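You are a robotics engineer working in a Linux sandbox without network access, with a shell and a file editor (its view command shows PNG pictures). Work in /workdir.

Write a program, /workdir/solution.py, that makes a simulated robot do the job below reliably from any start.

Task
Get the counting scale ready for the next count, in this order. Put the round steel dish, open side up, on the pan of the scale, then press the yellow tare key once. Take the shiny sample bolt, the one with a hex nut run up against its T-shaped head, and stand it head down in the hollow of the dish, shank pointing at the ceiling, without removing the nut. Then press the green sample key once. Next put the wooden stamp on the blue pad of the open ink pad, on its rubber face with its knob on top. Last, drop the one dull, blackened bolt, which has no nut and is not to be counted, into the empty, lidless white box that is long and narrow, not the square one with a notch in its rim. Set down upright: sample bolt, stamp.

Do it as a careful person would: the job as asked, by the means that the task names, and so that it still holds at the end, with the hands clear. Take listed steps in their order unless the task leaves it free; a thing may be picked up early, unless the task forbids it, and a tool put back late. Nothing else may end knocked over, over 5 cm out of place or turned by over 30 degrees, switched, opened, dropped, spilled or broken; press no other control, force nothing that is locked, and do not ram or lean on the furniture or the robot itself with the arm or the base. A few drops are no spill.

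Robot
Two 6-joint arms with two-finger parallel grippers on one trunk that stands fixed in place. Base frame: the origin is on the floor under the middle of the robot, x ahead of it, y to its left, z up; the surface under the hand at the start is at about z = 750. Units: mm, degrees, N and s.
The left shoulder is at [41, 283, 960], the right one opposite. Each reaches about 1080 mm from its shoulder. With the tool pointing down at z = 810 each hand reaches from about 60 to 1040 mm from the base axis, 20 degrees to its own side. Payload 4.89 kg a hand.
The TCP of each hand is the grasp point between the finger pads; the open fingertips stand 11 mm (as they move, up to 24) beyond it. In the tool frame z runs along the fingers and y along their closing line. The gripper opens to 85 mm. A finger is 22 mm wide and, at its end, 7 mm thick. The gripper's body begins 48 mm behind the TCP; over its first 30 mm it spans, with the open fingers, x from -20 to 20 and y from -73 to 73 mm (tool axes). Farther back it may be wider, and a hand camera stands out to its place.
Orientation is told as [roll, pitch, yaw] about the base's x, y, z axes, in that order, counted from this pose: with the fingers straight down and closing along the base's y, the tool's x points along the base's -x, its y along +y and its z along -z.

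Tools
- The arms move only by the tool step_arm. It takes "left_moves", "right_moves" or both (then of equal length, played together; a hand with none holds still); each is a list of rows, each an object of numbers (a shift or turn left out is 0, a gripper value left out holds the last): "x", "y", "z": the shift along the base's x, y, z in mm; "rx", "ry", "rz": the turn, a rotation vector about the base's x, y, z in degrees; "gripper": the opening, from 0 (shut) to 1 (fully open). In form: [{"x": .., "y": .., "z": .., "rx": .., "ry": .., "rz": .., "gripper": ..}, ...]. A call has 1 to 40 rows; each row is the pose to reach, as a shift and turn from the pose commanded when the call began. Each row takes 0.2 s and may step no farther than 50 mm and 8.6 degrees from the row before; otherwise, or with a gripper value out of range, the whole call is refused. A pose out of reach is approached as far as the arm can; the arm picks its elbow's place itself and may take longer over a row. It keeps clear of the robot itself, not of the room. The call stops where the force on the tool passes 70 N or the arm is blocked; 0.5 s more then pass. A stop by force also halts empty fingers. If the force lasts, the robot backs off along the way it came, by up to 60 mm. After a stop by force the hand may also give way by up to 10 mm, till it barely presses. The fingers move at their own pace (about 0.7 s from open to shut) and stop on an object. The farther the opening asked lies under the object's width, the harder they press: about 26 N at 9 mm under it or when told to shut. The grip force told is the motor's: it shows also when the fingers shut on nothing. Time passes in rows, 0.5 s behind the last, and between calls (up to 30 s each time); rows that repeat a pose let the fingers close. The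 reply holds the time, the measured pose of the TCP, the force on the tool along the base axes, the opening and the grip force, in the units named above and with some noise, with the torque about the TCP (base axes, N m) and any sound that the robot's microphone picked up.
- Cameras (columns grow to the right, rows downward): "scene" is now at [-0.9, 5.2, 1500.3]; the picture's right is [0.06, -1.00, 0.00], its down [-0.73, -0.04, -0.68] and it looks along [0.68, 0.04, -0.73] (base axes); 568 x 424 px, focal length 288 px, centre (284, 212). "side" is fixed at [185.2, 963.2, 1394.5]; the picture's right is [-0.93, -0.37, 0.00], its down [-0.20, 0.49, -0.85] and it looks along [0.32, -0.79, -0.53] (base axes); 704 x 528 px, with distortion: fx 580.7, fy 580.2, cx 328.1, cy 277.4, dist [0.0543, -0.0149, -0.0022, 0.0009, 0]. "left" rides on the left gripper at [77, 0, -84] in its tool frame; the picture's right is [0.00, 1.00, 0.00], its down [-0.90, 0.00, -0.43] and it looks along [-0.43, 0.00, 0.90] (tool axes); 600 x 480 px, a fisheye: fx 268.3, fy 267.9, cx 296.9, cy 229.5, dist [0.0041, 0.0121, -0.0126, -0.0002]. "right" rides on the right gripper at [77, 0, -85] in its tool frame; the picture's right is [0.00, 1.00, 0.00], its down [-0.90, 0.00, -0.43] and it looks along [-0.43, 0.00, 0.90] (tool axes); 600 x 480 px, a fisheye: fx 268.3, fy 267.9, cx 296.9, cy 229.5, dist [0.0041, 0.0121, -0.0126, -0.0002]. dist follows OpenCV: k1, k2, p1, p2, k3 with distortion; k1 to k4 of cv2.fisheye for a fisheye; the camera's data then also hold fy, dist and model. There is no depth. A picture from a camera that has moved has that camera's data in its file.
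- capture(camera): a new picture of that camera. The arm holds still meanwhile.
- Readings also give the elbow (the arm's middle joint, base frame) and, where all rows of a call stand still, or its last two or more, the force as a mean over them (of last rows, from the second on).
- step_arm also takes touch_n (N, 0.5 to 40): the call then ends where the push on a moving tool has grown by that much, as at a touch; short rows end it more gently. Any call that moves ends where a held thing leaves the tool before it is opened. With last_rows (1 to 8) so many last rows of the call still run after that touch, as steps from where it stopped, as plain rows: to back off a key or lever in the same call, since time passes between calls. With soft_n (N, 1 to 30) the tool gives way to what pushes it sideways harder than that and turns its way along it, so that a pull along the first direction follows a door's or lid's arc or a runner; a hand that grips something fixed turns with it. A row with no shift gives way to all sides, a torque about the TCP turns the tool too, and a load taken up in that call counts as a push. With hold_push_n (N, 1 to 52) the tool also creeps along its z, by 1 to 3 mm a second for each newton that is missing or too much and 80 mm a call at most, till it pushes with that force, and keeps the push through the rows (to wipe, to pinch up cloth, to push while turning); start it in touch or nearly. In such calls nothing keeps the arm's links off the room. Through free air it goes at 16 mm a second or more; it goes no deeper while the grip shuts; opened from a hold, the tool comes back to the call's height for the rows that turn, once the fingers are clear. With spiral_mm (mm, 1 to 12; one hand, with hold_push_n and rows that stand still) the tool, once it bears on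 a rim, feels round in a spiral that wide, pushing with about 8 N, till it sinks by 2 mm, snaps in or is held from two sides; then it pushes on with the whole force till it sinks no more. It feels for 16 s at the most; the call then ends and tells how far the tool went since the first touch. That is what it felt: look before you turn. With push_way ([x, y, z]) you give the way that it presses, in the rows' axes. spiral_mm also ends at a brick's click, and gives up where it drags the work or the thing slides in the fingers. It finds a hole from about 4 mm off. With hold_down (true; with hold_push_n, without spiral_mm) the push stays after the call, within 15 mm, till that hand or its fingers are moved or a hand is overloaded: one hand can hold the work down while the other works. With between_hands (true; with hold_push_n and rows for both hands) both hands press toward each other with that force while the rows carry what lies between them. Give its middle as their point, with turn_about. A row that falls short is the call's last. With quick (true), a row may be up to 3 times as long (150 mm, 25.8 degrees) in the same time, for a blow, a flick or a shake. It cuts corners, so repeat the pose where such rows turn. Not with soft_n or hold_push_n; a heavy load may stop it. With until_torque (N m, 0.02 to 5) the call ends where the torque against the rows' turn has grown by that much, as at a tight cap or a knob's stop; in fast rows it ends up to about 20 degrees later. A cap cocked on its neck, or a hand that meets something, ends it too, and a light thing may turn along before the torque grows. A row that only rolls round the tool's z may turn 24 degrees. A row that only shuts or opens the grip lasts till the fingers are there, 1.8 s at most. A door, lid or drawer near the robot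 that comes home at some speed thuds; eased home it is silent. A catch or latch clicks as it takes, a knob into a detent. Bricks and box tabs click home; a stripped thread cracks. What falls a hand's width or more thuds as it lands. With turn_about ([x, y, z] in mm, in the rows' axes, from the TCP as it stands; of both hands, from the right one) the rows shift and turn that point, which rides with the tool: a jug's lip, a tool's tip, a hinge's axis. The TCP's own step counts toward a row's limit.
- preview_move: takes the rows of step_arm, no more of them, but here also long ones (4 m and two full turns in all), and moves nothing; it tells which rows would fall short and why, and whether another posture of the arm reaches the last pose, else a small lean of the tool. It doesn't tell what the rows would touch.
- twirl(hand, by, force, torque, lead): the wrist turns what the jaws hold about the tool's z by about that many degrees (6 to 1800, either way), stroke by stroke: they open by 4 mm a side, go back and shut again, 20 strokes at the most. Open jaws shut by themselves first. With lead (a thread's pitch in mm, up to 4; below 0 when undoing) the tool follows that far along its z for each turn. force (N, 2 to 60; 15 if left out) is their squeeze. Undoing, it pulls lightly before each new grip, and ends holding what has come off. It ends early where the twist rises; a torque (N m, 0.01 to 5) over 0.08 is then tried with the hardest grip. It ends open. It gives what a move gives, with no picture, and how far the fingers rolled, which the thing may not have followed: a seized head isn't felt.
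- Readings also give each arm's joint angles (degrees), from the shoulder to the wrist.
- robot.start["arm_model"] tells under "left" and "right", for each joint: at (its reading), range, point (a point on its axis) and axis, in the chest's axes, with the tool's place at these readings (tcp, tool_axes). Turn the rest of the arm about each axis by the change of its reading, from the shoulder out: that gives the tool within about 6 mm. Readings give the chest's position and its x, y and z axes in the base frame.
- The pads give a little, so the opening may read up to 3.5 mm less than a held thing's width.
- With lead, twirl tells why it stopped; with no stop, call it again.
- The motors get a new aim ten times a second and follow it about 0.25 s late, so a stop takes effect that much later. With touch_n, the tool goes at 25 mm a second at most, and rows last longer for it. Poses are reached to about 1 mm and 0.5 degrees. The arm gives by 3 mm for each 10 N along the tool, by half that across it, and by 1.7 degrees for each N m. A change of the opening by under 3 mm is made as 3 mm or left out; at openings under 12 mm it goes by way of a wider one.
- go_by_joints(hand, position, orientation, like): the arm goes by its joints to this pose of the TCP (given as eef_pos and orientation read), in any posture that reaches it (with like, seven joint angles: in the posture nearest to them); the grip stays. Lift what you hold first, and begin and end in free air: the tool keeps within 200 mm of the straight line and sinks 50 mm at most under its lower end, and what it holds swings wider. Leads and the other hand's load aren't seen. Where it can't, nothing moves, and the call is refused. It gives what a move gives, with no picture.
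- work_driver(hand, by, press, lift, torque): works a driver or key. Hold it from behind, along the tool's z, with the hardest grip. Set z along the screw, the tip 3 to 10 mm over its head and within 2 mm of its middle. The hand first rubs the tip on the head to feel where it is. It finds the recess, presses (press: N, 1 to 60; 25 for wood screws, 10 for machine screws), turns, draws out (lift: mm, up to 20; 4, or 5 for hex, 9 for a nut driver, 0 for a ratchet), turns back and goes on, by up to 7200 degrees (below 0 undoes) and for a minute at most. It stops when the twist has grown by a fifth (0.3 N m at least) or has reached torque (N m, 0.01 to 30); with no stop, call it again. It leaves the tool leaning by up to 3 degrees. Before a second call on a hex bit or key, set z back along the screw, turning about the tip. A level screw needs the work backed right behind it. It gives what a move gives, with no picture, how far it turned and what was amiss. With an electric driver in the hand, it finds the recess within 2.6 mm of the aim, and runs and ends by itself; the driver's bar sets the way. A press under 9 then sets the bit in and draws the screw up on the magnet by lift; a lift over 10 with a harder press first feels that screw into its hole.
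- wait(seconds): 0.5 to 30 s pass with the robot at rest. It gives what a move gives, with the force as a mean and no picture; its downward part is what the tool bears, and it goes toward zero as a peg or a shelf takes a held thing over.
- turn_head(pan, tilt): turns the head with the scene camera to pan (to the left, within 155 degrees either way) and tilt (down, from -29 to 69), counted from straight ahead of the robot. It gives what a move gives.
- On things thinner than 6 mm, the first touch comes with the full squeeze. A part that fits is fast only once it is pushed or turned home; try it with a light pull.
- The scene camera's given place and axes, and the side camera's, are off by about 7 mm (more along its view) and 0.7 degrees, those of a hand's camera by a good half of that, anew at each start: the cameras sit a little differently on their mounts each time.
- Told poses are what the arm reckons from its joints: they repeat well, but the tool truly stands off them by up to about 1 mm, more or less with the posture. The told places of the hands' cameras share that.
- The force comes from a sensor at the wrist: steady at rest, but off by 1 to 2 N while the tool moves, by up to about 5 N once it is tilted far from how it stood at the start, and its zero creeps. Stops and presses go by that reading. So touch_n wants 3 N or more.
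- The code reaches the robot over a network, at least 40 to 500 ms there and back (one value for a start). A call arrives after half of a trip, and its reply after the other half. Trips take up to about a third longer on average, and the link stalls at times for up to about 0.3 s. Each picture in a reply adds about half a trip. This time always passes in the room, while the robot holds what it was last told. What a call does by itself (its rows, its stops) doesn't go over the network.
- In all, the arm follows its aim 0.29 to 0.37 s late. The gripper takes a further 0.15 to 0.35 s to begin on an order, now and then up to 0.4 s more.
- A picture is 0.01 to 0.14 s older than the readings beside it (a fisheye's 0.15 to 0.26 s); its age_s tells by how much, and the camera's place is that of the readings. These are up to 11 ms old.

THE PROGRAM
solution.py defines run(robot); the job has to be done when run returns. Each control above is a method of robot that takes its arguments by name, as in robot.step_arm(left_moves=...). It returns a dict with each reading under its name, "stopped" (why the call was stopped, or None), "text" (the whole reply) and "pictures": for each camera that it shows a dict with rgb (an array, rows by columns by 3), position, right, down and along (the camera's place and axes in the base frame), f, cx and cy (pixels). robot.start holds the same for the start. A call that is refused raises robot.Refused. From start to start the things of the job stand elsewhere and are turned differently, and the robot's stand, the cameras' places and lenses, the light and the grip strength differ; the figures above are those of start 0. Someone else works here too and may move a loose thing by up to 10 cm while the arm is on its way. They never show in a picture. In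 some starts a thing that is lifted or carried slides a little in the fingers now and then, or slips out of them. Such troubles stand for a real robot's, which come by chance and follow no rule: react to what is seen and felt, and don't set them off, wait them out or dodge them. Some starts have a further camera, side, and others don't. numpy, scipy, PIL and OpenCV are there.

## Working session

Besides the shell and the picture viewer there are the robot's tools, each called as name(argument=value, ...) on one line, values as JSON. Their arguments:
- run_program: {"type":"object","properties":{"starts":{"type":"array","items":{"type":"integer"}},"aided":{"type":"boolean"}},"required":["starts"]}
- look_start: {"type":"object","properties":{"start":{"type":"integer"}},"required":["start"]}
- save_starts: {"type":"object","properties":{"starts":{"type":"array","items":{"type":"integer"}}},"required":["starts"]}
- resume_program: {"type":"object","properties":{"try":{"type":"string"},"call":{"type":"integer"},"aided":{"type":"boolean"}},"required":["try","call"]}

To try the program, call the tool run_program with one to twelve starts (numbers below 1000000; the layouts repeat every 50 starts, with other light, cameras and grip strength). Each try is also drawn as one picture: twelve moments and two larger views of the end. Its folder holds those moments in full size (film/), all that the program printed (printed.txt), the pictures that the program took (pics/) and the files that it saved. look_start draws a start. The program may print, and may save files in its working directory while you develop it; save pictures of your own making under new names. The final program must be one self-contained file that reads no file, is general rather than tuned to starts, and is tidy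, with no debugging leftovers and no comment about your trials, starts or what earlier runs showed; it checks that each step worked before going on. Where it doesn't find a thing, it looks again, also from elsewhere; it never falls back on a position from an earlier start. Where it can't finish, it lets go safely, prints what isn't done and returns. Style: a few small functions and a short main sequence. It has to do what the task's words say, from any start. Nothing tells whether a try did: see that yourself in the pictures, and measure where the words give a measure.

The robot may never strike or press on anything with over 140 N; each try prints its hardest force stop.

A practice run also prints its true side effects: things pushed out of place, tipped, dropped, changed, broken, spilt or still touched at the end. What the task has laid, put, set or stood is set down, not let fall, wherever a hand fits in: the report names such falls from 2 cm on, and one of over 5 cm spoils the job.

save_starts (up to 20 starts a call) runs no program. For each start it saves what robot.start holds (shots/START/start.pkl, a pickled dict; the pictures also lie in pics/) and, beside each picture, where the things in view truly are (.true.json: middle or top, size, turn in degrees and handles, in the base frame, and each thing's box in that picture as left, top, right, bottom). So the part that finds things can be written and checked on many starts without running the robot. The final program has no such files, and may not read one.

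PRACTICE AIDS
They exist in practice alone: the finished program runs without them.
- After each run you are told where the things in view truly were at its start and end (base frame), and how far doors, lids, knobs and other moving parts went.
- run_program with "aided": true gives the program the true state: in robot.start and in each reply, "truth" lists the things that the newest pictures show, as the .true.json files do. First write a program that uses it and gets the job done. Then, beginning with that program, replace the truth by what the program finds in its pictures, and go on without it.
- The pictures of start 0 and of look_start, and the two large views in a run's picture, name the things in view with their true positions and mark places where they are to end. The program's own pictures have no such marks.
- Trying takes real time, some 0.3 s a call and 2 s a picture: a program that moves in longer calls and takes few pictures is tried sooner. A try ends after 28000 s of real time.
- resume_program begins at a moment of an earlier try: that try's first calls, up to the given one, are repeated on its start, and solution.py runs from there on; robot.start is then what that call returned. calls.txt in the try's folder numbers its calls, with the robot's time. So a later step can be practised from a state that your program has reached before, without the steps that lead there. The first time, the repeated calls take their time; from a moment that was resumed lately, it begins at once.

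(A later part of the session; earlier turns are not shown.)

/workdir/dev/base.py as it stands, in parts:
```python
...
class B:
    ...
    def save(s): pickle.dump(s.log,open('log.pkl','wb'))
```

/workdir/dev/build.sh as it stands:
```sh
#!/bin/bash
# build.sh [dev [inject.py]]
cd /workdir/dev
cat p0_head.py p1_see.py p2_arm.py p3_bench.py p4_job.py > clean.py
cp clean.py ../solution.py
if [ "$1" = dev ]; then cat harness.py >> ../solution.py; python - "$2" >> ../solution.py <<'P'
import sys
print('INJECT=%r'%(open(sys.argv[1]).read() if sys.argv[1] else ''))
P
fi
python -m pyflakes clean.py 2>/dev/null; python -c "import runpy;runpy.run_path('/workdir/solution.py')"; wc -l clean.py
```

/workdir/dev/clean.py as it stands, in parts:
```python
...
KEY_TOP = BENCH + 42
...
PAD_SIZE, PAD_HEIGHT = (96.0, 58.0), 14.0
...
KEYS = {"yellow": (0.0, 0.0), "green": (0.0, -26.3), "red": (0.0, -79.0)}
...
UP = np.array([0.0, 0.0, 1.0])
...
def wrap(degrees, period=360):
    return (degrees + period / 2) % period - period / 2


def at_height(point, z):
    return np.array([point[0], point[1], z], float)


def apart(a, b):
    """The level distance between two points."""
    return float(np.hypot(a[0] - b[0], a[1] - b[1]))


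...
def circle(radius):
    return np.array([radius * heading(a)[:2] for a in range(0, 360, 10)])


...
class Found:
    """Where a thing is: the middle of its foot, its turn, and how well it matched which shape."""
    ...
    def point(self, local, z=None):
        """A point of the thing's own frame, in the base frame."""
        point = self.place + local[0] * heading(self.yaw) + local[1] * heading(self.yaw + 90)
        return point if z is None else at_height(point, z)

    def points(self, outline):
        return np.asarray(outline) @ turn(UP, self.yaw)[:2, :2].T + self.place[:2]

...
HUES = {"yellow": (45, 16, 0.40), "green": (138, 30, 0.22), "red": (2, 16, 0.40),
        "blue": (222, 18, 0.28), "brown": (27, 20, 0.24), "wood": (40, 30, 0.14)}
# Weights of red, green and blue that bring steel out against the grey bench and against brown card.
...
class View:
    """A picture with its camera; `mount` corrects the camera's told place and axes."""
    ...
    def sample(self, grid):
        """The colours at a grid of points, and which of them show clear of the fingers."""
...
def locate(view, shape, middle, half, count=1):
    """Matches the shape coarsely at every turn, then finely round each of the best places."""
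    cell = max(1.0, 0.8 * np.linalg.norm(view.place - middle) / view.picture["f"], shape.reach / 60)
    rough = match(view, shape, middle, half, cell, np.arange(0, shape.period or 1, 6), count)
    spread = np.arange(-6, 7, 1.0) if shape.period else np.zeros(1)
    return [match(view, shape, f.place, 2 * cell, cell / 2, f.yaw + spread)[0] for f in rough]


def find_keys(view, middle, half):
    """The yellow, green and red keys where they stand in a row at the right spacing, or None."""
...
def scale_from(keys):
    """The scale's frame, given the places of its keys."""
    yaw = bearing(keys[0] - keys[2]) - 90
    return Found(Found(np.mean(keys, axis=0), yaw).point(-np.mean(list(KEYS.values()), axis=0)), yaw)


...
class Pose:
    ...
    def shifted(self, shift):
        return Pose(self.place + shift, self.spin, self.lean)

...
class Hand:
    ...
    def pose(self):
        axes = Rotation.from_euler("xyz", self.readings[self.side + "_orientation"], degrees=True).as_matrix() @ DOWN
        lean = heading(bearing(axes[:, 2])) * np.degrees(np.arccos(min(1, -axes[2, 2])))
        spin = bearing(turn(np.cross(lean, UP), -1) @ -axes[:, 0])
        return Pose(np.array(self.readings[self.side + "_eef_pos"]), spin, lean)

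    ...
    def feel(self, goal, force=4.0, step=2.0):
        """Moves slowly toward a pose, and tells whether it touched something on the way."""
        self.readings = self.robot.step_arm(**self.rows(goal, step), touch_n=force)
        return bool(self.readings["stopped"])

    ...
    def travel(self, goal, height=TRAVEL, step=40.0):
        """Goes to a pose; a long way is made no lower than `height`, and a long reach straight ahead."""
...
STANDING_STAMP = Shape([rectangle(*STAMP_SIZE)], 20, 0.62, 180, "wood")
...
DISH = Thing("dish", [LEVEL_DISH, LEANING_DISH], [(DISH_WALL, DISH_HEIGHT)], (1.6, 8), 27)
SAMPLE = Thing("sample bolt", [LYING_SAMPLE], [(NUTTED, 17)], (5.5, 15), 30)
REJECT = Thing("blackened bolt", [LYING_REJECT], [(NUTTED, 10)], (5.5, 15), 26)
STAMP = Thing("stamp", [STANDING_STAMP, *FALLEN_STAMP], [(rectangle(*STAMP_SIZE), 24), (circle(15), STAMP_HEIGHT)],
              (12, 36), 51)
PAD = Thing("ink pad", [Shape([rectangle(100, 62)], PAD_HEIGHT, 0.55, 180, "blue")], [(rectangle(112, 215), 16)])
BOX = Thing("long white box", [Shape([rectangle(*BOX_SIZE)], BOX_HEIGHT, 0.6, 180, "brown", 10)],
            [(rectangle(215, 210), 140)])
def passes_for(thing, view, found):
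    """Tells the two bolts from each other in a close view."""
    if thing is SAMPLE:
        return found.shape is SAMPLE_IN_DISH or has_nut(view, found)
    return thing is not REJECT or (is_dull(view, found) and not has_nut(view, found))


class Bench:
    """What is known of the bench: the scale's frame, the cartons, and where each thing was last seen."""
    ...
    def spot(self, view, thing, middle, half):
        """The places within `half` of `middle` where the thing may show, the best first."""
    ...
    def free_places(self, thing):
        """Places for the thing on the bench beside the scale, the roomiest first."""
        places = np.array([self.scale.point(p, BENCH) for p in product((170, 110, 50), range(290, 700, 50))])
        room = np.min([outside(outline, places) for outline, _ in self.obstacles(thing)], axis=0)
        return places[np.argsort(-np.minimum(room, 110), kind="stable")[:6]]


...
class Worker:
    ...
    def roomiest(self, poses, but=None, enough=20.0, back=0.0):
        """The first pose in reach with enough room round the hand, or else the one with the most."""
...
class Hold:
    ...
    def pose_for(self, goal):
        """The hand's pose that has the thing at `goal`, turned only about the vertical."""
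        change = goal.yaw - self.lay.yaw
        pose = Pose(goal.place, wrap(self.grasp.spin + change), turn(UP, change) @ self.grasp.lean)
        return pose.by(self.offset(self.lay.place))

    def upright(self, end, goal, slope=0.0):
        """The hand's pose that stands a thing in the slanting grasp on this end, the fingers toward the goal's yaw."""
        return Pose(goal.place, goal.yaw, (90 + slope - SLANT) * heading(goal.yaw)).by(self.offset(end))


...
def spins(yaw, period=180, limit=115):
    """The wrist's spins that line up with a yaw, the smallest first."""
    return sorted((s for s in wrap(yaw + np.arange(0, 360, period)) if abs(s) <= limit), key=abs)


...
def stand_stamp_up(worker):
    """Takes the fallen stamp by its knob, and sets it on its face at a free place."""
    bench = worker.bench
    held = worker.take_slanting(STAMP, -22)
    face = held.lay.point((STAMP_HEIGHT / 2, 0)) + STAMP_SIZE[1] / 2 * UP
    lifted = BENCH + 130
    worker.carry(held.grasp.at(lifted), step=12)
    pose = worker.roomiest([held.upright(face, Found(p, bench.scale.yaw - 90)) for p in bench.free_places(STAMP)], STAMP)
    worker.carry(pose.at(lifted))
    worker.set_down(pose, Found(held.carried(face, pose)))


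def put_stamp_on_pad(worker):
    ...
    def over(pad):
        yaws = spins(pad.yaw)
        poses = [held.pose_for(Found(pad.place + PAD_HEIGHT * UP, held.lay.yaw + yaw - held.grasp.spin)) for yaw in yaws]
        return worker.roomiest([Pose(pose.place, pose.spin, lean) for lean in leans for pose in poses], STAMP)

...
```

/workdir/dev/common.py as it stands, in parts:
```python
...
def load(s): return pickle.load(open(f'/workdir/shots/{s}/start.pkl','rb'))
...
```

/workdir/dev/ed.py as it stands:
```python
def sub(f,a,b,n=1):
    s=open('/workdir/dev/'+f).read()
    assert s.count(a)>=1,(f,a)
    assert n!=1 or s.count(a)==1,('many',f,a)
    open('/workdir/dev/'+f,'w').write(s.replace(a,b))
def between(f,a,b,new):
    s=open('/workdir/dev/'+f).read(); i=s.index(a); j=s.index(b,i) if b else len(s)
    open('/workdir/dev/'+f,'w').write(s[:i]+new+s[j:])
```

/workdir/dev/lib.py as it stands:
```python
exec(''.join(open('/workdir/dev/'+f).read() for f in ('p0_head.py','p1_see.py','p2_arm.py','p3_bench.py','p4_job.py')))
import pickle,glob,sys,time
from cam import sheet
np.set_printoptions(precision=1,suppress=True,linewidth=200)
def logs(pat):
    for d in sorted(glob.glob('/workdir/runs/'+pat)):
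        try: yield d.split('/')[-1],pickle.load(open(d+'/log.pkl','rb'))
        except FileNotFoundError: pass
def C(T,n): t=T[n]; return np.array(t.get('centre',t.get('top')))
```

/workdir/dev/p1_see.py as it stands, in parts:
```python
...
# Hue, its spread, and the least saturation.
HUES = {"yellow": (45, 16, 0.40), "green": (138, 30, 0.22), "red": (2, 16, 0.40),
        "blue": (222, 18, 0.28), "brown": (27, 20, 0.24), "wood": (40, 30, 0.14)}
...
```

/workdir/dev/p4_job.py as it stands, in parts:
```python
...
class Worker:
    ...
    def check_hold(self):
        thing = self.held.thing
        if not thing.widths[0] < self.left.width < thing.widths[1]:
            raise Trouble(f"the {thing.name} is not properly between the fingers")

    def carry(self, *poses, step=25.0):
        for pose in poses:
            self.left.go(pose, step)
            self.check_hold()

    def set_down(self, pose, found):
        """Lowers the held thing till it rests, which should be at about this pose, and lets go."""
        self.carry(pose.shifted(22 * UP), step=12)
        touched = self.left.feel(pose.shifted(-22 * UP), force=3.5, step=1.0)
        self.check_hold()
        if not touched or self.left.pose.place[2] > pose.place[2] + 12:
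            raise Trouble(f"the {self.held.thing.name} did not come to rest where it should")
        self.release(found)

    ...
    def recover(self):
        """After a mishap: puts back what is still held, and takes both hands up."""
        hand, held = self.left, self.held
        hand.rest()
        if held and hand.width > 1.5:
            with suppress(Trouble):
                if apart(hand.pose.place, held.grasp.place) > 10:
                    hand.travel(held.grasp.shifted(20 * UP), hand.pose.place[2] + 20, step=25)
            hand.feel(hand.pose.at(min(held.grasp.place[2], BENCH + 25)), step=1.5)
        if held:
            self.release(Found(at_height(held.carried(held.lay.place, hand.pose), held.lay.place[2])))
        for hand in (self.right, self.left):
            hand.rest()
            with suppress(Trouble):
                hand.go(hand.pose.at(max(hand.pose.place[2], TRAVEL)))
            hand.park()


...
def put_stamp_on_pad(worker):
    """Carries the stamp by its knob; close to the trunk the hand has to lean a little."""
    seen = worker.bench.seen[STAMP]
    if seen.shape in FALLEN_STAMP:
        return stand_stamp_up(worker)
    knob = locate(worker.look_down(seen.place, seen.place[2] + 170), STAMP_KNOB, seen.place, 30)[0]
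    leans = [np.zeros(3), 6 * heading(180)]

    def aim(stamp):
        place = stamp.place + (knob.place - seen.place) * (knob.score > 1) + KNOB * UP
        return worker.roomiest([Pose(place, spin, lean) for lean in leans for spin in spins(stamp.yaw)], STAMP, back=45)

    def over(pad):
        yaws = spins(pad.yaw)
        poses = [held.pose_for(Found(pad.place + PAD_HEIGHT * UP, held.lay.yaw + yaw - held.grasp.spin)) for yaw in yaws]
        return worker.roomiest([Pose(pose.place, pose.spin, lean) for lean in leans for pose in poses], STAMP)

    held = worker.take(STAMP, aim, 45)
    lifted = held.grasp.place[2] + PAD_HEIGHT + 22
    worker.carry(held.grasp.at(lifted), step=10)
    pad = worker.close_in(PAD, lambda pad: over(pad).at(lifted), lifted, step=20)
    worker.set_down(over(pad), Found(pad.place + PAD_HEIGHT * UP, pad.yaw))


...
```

View /workdir/dev/m0.png

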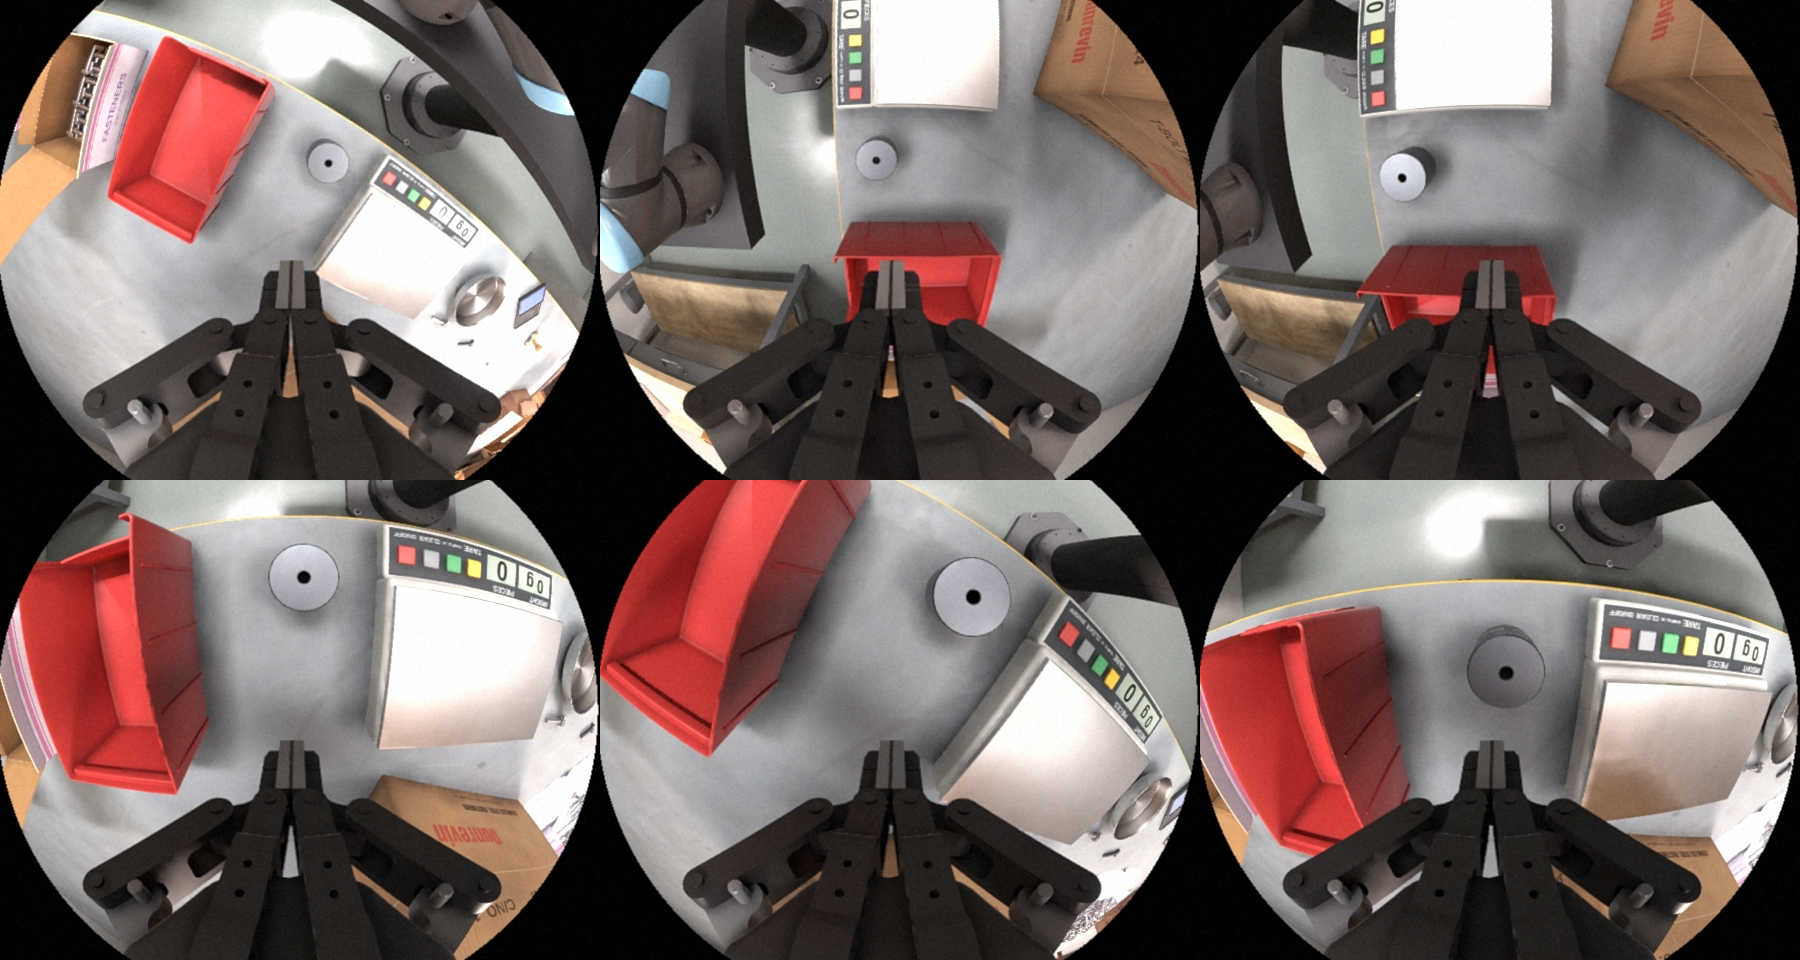

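```bash
cd /workdir/dev && du -sh ../runs; ls ../runs | wc -l; ls ../runs/025_start186/pics/*true* 2>/dev/null | head -2; cat > t3.py <<'E'
from lib import *
import json,os
from PIL import Image
def pic(f):
    j=json.load(open(f[:-4]+'.json')); j['rgb']=np.array(Image.open(f).convert('RGB')); return j
data=[]
for d in sorted(glob.glob('/workdir/runs/0*')):
    if not os.path.exists(d+'/log.pkl'): continue
    if d.split('/')[-1][:3] in('019','020','021','022','023','024'): continue
    try: T=pickle.load(open(d+'/log.pkl','rb'))[0][3]; k=C(T,'tare key')
    except Exception as e: continue
    fs=sorted(f for f in glob.glob(d+'/pics/*.png') if 'side' not in f and not f.split('/')[-1].startswith('000'))[:13]
    for f in fs: data.append((f,k))
pickle.dump(data,open('keys.pkl','wb')); print(len(data))
E
python t3.py
cat > t4.py <<'E'
from lib import *
import json,os
from PIL import Image
def pic(f):
    j=json.load(open(f[:-4]+'.json')); j['rgb']=np.array(Image.open(f).convert('RGB')); return j
data=pickle.load(open('keys.pkl','rb'))
SETS={'old':dict(HUES),'new':{**HUES,"yellow":(52,26,0.20),"green":(138,30,0.18),"red":(2,20,0.25)},'mid':{**HUES,"yellow":(52,26,0.26),"green":(138,30,0.20),"red":(2,18,0.30)}}
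res={k:[] for k in SETS}; hsv=[]
for f,k in data:
    v=View(pic(f)); row=[]
    for n,h in SETS.items():
        HUES.update(h)
        r=find_keys(v,(500,0),(300,700)) if 'scene' in f else find_keys(v,k,160)
        res[n].append(r)
        if n=='new' and r is not None: hsv.append(cv2.cvtColor(v.sample([r])[0],cv2.COLOR_RGB2HSV)[0])
pickle.dump((res,hsv),open('keysres.pkl','wb'))
for n,rs in res.items():
    miss=[f[14:] for (f,k),r in zip(data,rs) if r is None]
    mis=np.array([np.abs(scale_from(r).points(list(KEYS.values()))-r[:,:2]).max() for r in rs if r is not None])
    far=sum(apart(r[0],k)>30 for (f,k),r in zip(data,rs) if r is not None)
    print(n,len(miss),'far',far,'misfit',np.percentile(mis,[50,90,99,100]).round(2).tolist(),miss[:14])
hsv=np.array(hsv); hsv[:,2,0]=wrap(hsv[:,2,0])
for i,n in enumerate(KEYS): print(n,np.percentile(hsv[:,i],[0,1,50,99,100],axis=0).T.round(2).tolist())
E
time python t4.py
```

```text
6.7G	../runs
87
644
old 40 far 0 misfit [0.58, 1.32, 2.15, 3.21] ['008_start14/pics/019_right.png', '008_start14/pics/023_right.png', '010_start15/pics/039_left.png', '010_start15/pics/043_left.png', '010_start15/pics/048_left.png', '010_start15/pics/052_left.png', '010_start15/pics/058_left.png', '010_start15/pics/062_left.png', '010_start21/pics/039_left.png', '010_start21/pics/043_left.png', '010_start21/pics/048_left.png', '010_start21/pics/051_left.png', '010_start21/pics/058_left.png', '010_start21/pics/061_left.png']
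new 35 far 0 misfit [0.56, 1.26, 2.0, 2.75] ['008_start14/pics/019_right.png', '008_start14/pics/023_right.png', '010_start15/pics/039_left.png', '010_start15/pics/043_left.png', '010_start15/pics/048_left.png', '010_start15/pics/052_left.png', '010_start15/pics/058_left.png', '010_start15/pics/062_left.png', '010_start21/pics/039_left.png', '010_start21/pics/043_left.png', '010_start21/pics/048_left.png', '010_start21/pics/051_left.png', '010_start21/pics/058_left.png', '010_start21/pics/061_left.png']
mid 35 far 0 misfit [0.54, 1.26, 2.09, 2.78] ['008_start14/pics/019_right.png', '008_start14/pics/023_right.png', '010_start15/pics/039_left.png', '010_start15/pics/043_left.png', '010_start15/pics/048_left.png', '010_start15/pics/052_left.png', '010_start15/pics/058_left.png', '010_start15/pics/062_left.png', '010_start21/pics/039_left.png', '010_start21/pics/043_left.png', '010_start21/pics/048_left.png', '010_start21/pics/051_left.png', '010_start21/pics/058_left.png', '010_start21/pics/061_left.png']
yellow [[40.02, 40.68, 43.67, 60.35, 65.06], [0.26, 0.44, 0.66, 0.77, 0.8], [88.15, 95.5, 192.58, 265.73, 273.4]]
green [[123.74, 127.45, 134.04, 140.56, 142.25], [0.23, 0.24, 0.42, 0.53, 0.54], [60.08, 64.48, 137.53, 236.72, 256.57]]
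red [[-0.3, 0.74, 3.53, 5.59, 6.31], [0.31, 0.45, 0.6, 0.72, 0.74], [75.58, 86.39, 177.13, 257.51, 271.77]]
real	1m4.400s
user	1m2.830s
sys	0m8.738s
```

```bash
cd /workdir/dev && cat > t5.py <<'E'
from lib import *
from PIL import Image
data=pickle.load(open('keys.pkl','rb')); res,_=pickle.load(open('keysres.pkl','rb'))
miss=[f for (f,k),r in zip(data,res['new']) if r is None]
print([m[14:].replace('/pics','') for m in miss])
sel=[m for m in miss if '/010_' not in m and '/011_' not in m][:9]
ims=[np.array(Image.open(m).convert('RGB').resize((480,384))) for m in sel]; ims+= [ims[0]*0]*(9-len(ims))
Image.fromarray(np.vstack([np.hstack(ims[i:i+3]) for i in (0,3,6)])).save('m0.png')
E
python t5.py; df -h /workdir | tail -1
```

```text
['008_start14/019_right.png', '008_start14/023_right.png', '010_start15/039_left.png', '010_start15/043_left.png', '010_start15/048_left.png', '010_start15/052_left.png', '010_start15/058_left.png', '010_start15/062_left.png', '010_start21/039_left.png', '010_start21/043_left.png', '010_start21/048_left.png', '010_start21/051_left.png', '010_start21/058_left.png', '010_start21/061_left.png', '010_start27/039_left.png', '010_start27/043_left.png', '010_start27/048_left.png', '010_start27/051_left.png', '010_start27/058_left.png', '010_start27/061_left.png', '010_start30/040_left.png', '010_start30/045_left.png', '010_start30/049_left.png', '010_start30/055_left.png', '010_start30/058_left.png', '010_start36/040_left.png', '010_start36/045_left.png', '010_start36/049_left.png', '010_start36/055_left.png', '010_start36/058_left.png', '010_start39/040_left.png', '010_start39/045_left.png', '010_start39/049_left.png', '010_start39/055_left.png', '010_start39/058_left.png']
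/dev/vda        252G  8.3G   73G  11% /
```

View /workdir/dev/m0.png

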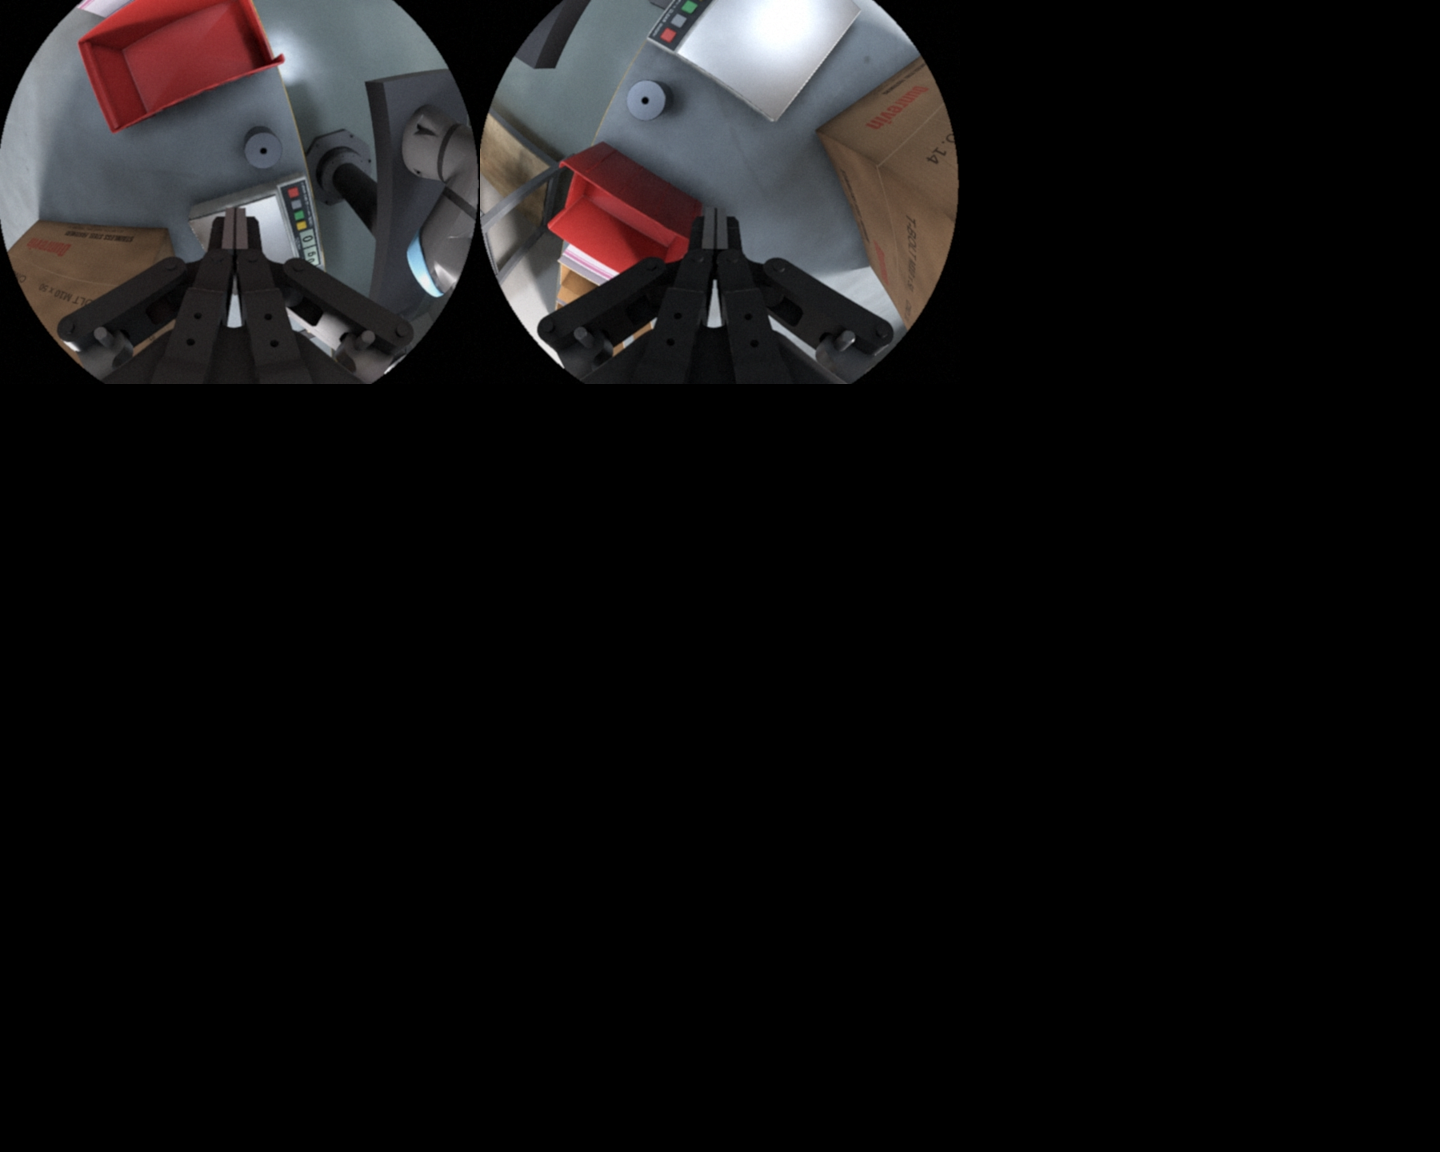

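```bash
cd /workdir/dev && cat > t4.py <<'E'
from lib import *
import json,os
from PIL import Image
def pic(f,g):
    j=json.load(open(f[:-4]+'.json')); j['rgb']=np.uint8(np.clip(np.array(Image.open(f).convert('RGB'))*float(g),0,255)); return j
data=[d for d in pickle.load(open('keys.pkl','rb')) if '/010_' not in d[0] and '/008_' not in d[0]]
SETS={'new':{**HUES,"yellow":(52,26,0.20),"green":(138,30,0.18),"red":(2,20,0.25)},'low':{**HUES,"yellow":(52,26,0.15),"green":(138,30,0.14),"red":(2,20,0.18)}}
for g,sub in ((1,data),(1.5,data[::3]),(2,data[::3]),(.4,data[::3])):
  res={k:[] for k in SETS}
  for f,k in sub:
    v=View(pic(f,g))
    for n,h in SETS.items():
        HUES.update(h)
        res[n].append(find_keys(v,(500,0),(300,700)) if 'scene' in f else find_keys(v,k,160))
  for n,rs in res.items():
    miss=[f[14:] for (f,k),r in zip(sub,rs) if r is None]
    mis=np.array([np.abs(scale_from(r).points(list(KEYS.values()))-r[:,:2]).max() for r in rs if r is not None])
    far=sum(apart(r[0],k)>30 for (f,k),r in zip(sub,rs) if r is not None)
    print(g,n,len(miss),'of',len(sub),'far',far,'misfit',np.percentile(mis,[50,90,99,100]).round(2).tolist(),miss[:4])
E
time python t4.py
```

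```text
1 new 0 of 534 far 0 misfit [0.56, 1.26, 2.04, 2.75] []
1 low 0 of 534 far 0 misfit [0.55, 1.26, 2.03, 2.78] []
1.5 new 2 of 178 far 0 misfit [0.52, 1.22, 2.19, 2.66] ['025_start186/pics/017_right.png', '025_start186/pics/048_right.png']
1.5 low 0 of 178 far 0 misfit [0.52, 1.24, 2.13, 2.68] []
2 new 11 of 178 far 0 misfit [0.57, 1.29, 2.2, 2.66] ['009_start11/pics/014_right.png', '012_start123/pics/014_right.png', '013_start123/pics/017_right.png', '013_start153/pics/013_right.png']
2 low 3 of 178 far 0 misfit [0.56, 1.32, 2.72, 3.5] ['013_start153/pics/013_right.png', '025_start186/pics/017_right.png', '025_start186/pics/048_right.png']
0.4 new 0 of 178 far 0 misfit [0.5, 1.21, 2.05, 2.68] []
0.4 low 0 of 178 far 0 misfit [0.53, 1.2, 2.1, 2.74] []
real	1m15.535s
user	1m13.516s
sys	0m11.757s
```

```bash
cd /workdir/dev && python - <<'E'
from ed import *
sub('p1_see.py','"yellow": (45, 16, 0.40), "green": (138, 30, 0.22), "red": (2, 16, 0.40)','"yellow": (52, 26, 0.15), "green": (138, 30, 0.14), "red": (2, 20, 0.18)')
sub('p4_job.py','''        self.carry(pose.shifted(22 * UP), step=12)
        touched = self.left.feel(pose.shifted(-22 * UP), force=3.5, step=1.0)
        self.check_hold()
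        if not touched or self.left.pose.place[2] > pose.place[2] + 12:
''','''        self.carry(pose.shifted(24 * UP), step=12)
        touched = self.left.feel(pose.shifted(-22 * UP), force=3.5, step=1.0)
        self.check_hold()
        if not touched:
''')
sub('p4_job.py','''        if held and hand.width > 1.5:
            with suppress(Trouble):
                if apart(hand.pose.place, held.grasp.place) > 10:
                    hand.travel(held.grasp.shifted(20 * UP), hand.pose.place[2] + 20, step=25)
            hand.feel(''','''        if held and hand.width > 1.5 and apart(hand.pose.place, held.grasp.place) > 10:
            with suppress(Trouble):
                hand.travel(held.grasp.shifted(20 * UP), hand.pose.place[2] + 20, step=25)
        if held and hand.width > 1.5:
            hand.feel(''')
sub('p4_job.py','lifted = held.grasp.place[2] + PAD_HEIGHT + 22','lifted = held.grasp.place[2] + PAD_HEIGHT + 24')
E
cat > t6.py <<'E'
from lib import *
NAMES={DISH:'steel parts dish',SAMPLE:'sample bolt',REJECT:'blackened t-bolt',STAMP:'rubber stamp',PAD:'ink pad top',BOX:'oblong lidless box'}
by={t.name:t for t in NAMES}
def gain(p,g): return {**p,'rgb':np.uint8(np.clip(p['rgb']*float(g),0,255))}
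out={}
for run,log in logs('025*'):
    for line in open(f'/workdir/runs/{run}/notes.txt'):
        w=line.split()
        if w[1]!='find': continue
        th=by[line.split('find ')[1].split(' err')[0]]; nm,p,m,T=log[int(w[-1])]
        b=Bench(); b.scale=Found(at_height(C(T,'tare key'),KEY_TOP),0)
        t=T['ink pad top']; b.seen[PAD]=Found(at_height(t['top'],750),t['yaw'])
        c=C(T,NAMES[th])
        for g in (1,1.4,1.9,.45):
            v=View(gain(p,g),m); fs=[f for f in b.spot(v,th,c+(8,-8,0),45) if passes_for(th,v,f)]
            ok=fs and apart(fs[0].place,c)<6
            out.setdefault((th.name,g),[]).append(round(fs[0].score,2) if ok else -round(fs[0].score,2) if fs else 0)
for k in sorted(out): print(k,sorted(out[k])[:9])
E
time python t6.py
```

```text
('blackened bolt', 0.45) [1.08, 1.09, 1.1, 1.12, 1.12, 1.12, 1.19, 1.22, 1.23]
('blackened bolt', 1) [1.09, 1.12, 1.13, 1.15, 1.16, 1.17, 1.24, 1.25, 1.29]
('blackened bolt', 1.4) [0.75, 1.01, 1.09, 1.1, 1.13, 1.15, 1.17, 1.18, 1.28]
('blackened bolt', 1.9) [0, 0, 0, 0.72, 0.9, 0.92, 0.97, 0.98, 1.01]
('dish', 0.45) [1.1, 1.16, 1.17, 1.18, 1.19, 1.19, 1.21, 1.23, 1.24]
('dish', 1) [1.09, 1.16, 1.16, 1.17, 1.18, 1.19, 1.2, 1.22, 1.24]
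('dish', 1.4) [1.06, 1.07, 1.16, 1.16, 1.17, 1.18, 1.19, 1.2, 1.21]
('dish', 1.9) [0.84, 0.86, 0.88, 0.94, 1.03, 1.08, 1.09, 1.1, 1.12]
('ink pad', 0.45) [1.35, 1.4, 1.4, 1.4, 1.41, 1.41, 1.41, 1.42, 1.42]
('ink pad', 1) [1.35, 1.4, 1.4, 1.4, 1.41, 1.41, 1.42, 1.42, 1.42]
('ink pad', 1.4) [1.19, 1.35, 1.4, 1.4, 1.41, 1.41, 1.41, 1.41, 1.42]
('ink pad', 1.9) [0.9, 0.9, 0.91, 0.91, 0.94, 0.94, 1.01, 1.09, 1.1]
('long white box', 0.45) [1.25, 1.25, 1.26, 1.26, 1.26, 1.26, 1.26, 1.26, 1.27]
('long white box', 1) [1.23, 1.24, 1.25, 1.25, 1.25, 1.25, 1.25, 1.26, 1.26]
('long white box', 1.4) [1.24, 1.25, 1.25, 1.26, 1.26, 1.26, 1.26, 1.27, 1.28]
('long white box', 1.9) [1.24, 1.26, 1.31, 1.33, 1.36, 1.39, 1.4, 1.4, 1.41]
('sample bolt', 0.45) [0.92, 1.06, 1.12, 1.18, 1.19, 1.2, 1.22, 1.22, 1.24]
('sample bolt', 1) [1.01, 1.12, 1.13, 1.23, 1.23, 1.25, 1.26, 1.26, 1.27]
('sample bolt', 1.4) [0, 0.74, 0.97, 1.05, 1.15, 1.17, 1.22, 1.23, 1.25]
('sample bolt', 1.9) [-0.69, 0, 0, 0, 0, 0, 0.73, 0.8, 0.98]
('stamp', 0.45) [1.28, 1.32, 1.33, 1.39, 1.39, 1.4, 1.42, 1.43, 1.43]
('stamp', 1) [1.29, 1.32, 1.33, 1.4, 1.41, 1.41, 1.42, 1.43, 1.43]
('stamp', 1.4) [0, 0, 0, 0.64, 0.74, 0.8, 0.82, 0.84, 0.87]
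('stamp', 1.9) [0, 0, 0, 0, 0, 0, 0, 0, 0]
real	7m40.786s
user	7m40.249s
sys	0m0.588s
```

```bash
cd /workdir/dev && cat > t7.py <<'E'
from lib import *
from PIL import Image
rows=[]; seen=set()
for run,log in logs('0[12]*'):
    s=run.split('start')[1]
    if s in seen: continue
    for nm,p,m,T in log:
        if nm.startswith('look_down/find') and 'rubber stamp' in T:
            v=View(p,m); c=C(T,'rubber stamp')
            if apart(v.place,c)<25 and T['rubber stamp']['tilt']<5 and c[2]<795:
                f=Found(at_height(c,769),T['rubber stamp']['yaw'])
                raw=View(p,m); raw.__dict__['rgb']=p['rgb'].astype(np.float32)
                top=raw.sample([[f.point((x,y)) for x in(-26,-23,23,26) for y in (-9,0,9)]])[0][0]
                gr=raw.sample([[f.point(q,750) for q in circle(70)]])[0][0]
                sc=locate(v,STANDING_STAMP,at_height(c,750),20)[0].score
                whole=p['rgb'][cv2.circle(np.zeros((480,600),np.uint8),(300,240),280,1,-1)>0]
                rows.append((np.median(top,0).round(),np.median(gr,0).round(),round(sc,2),run,whole.mean().round(),p['rgb'])); seen.add(s); break
rows.sort(key=lambda r:-r[0].sum())
print(len(rows))
for r in rows[:10]+rows[-4:]: print(*r[:5])
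print('lowest',[(r[2],r[3]) for r in sorted(rows,key=lambda r:r[2])[:6]])
Image.fromarray(np.hstack([r[5] for r in rows[:3]])).save('m0.png')
E
time python t7.py
```

```text
48
[252. 252. 216.] [201. 216. 234.] 1.4 023_start180 176.0
[255. 251. 192.] [209. 215. 215.] 1.34 012_start118 158.0
[254. 234. 181.] [213. 214. 218.] 1.41 025_start186 182.0
[246. 235. 184.] [193. 203. 202.] 1.39 013_start160 150.0
[254. 229. 162.] [216. 212. 187.] 1.34 019_start173 147.0
[252. 227. 165.] [188. 195. 194.] 1.46 025_start202 147.0
[254. 222. 167.] [188. 192. 192.] 1.46 013_start153 168.0
[243. 224. 176.] [196. 196. 198.] 1.45 025_start201 162.0
[253. 226. 163.] [198. 199. 191.] 1.42 022_start177 159.0
[254. 220. 166.] [191. 205. 212.] 1.47 011_start14 152.0
[213. 169. 120.] [152. 155. 156.] 1.46 019_start174 155.0
[202. 166. 128.] [147. 157. 171.] 1.47 025_start188 140.0
[206. 164. 122.] [140. 140. 143.] 1.49 012_start121 100.0
[199. 160. 114.] [142. 148. 148.] 1.49 013_start159 130.0
lowest [(1.34, '012_start118'), (1.34, '019_start173'), (1.37, '013_start163'), (1.38, '023_start183'), (1.39, '013_start160'), (1.4, '023_start180')]
real	0m13.776s
user	0m9.843s
sys	0m2.472s
```

View /workdir/dev/m0.png

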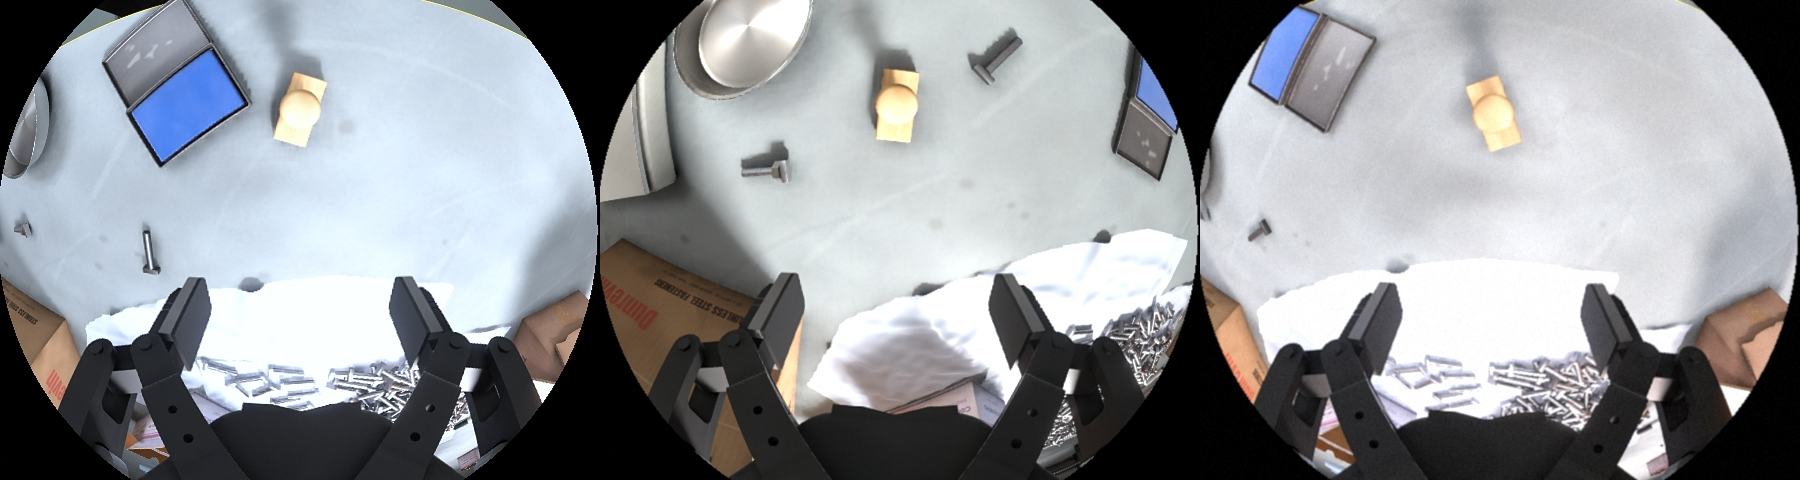

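```bash
cd /workdir/dev && cat > t7.py <<'E'
from lib import *
def gain(p,g): return {**p,'rgb':np.uint8(np.clip(p['rgb']*float(g),0,255))}
pics=[]; seen=set()
for run,log in logs('0[12]*'):
    s=run.split('start')[1]
    if s in seen: continue
    for nm,p,m,T in log:
        if nm.startswith('look_down/find') and 'rubber stamp' in T:
            v=View(p,m); c=C(T,'rubber stamp')
            if apart(v.place,c)<25 and T['rubber stamp']['tilt']<5 and c[2]<795: pics.append((p,m,c)); seen.add(s); break
for w in ((40,30,.14),(42,32,.09),(42,32,.06)):
    HUES['wood']=w
    for g in (1,1.15,1.3):
        sc=[];fa=[]
        for p,m,c in pics:
            v=View(gain(p,g),m); f=locate(v,STANDING_STAMP,at_height(c,750),20)[0]; sc.append(round(f.score,2)*(1 if apart(f.place,c)<4 else -1))
            if g==1: fa+=[round(f.score,2) for f in locate(v,STANDING_STAMP,at_height(c+(100,0,0),750),160,3) if apart(f.place,c)>40]
        print(w,g,sorted(sc)[:8],sorted(fa)[-4:])
E
time python t7.py
```

```text
(40, 30, 0.14) 1 [1.34, 1.34, 1.37, 1.38, 1.39, 1.4, 1.4, 1.41] [0.58, 0.66, 0.66, 0.75]
(40, 30, 0.14) 1.15 [1.01, 1.03, 1.09, 1.14, 1.15, 1.29, 1.3, 1.32] []
(40, 30, 0.14) 1.3 [0.63, 0.64, 0.65, 0.66, 0.72, 0.78, 0.82, 0.89] []
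(42, 32, 0.09) 1 [1.38, 1.38, 1.4, 1.4, 1.4, 1.41, 1.41, 1.41] [0.66, 0.67, 0.74, 0.75]
(42, 32, 0.09) 1.15 [1.16, 1.18, 1.24, 1.27, 1.28, 1.35, 1.35, 1.35] []
(42, 32, 0.09) 1.3 [0.69, 0.7, 0.72, 0.76, 0.81, 0.91, 1.02, 1.06] []
(42, 32, 0.06) 1 [1.35, 1.35, 1.37, 1.37, 1.37, 1.38, 1.39, 1.39] [0.71, 0.76, 0.77, 0.77]
(42, 32, 0.06) 1.15 [1.19, 1.19, 1.2, 1.24, 1.29, 1.32, 1.34, 1.34] []
(42, 32, 0.06) 1.3 [0.68, 0.7, 0.73, 0.8, 0.87, 0.93, 1.12, 1.12] []
real	2m45.633s
user	2m44.766s
sys	0m0.975s
```

```bash
cd /workdir/dev && python - <<'E'
from ed import *
sub('p1_see.py','"wood": (40, 30, 0.14)','"wood": (42, 32, 0.09)')
sub('p4_job.py','''    pose = worker.roomiest([held.upright(face, Found(p, bench.scale.yaw - 90)) for p in bench.free_places(STAMP)], STAMP)
''','''    goals = [Found(place, bench.scale.yaw - 90) for place in bench.free_places(STAMP)]
    pose = worker.roomiest([held.upright(face, goal) for goal in goals], STAMP)
''')
sub('p4_job.py','''        yaws = spins(pad.yaw)
        poses = [held.pose_for(Found(pad.place + PAD_HEIGHT * UP, held.lay.yaw + yaw - held.grasp.spin)) for yaw in yaws]
''','''        yaws = [held.lay.yaw + spin - held.grasp.spin for spin in spins(pad.yaw)]
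        poses = [held.pose_for(Found(pad.place + PAD_HEIGHT * UP, yaw)) for yaw in yaws]
''')
E
./build.sh dev; awk 'length>120{print FILENAME": "FNR": "length}' p?_*.py; python - <<'E'
import re,ast
s=open('/workdir/dev/clean.py').read(); t=ast.parse(s)
names=[n.name for n in ast.walk(t) if isinstance(n,(ast.FunctionDef,ast.ClassDef))]+[x.id for n in t.body if isinstance(n,ast.Assign) for x in ast.walk(n.targets[0]) if isinstance(x,ast.Name)]
print([n for n in set(names) if len(re.findall(r'\b'+n+r'\b',s))<2])
print(sorted([(n.end_lineno-n.lineno+1,n.name) for n in ast.walk(t) if isinstance(n,ast.FunctionDef)])[-10:])
E
```

```text
1067 clean.py
[]
[(16, 'match'), (16, 'recover'), (17, 'drop_reject_in_box'), (17, 'faces'), (17, 'stencil'), (18, 'find'), (21, 'get_bearings'), (22, 'put_stamp_on_pad'), (25, 'calibrate'), (31, 'press')]
```

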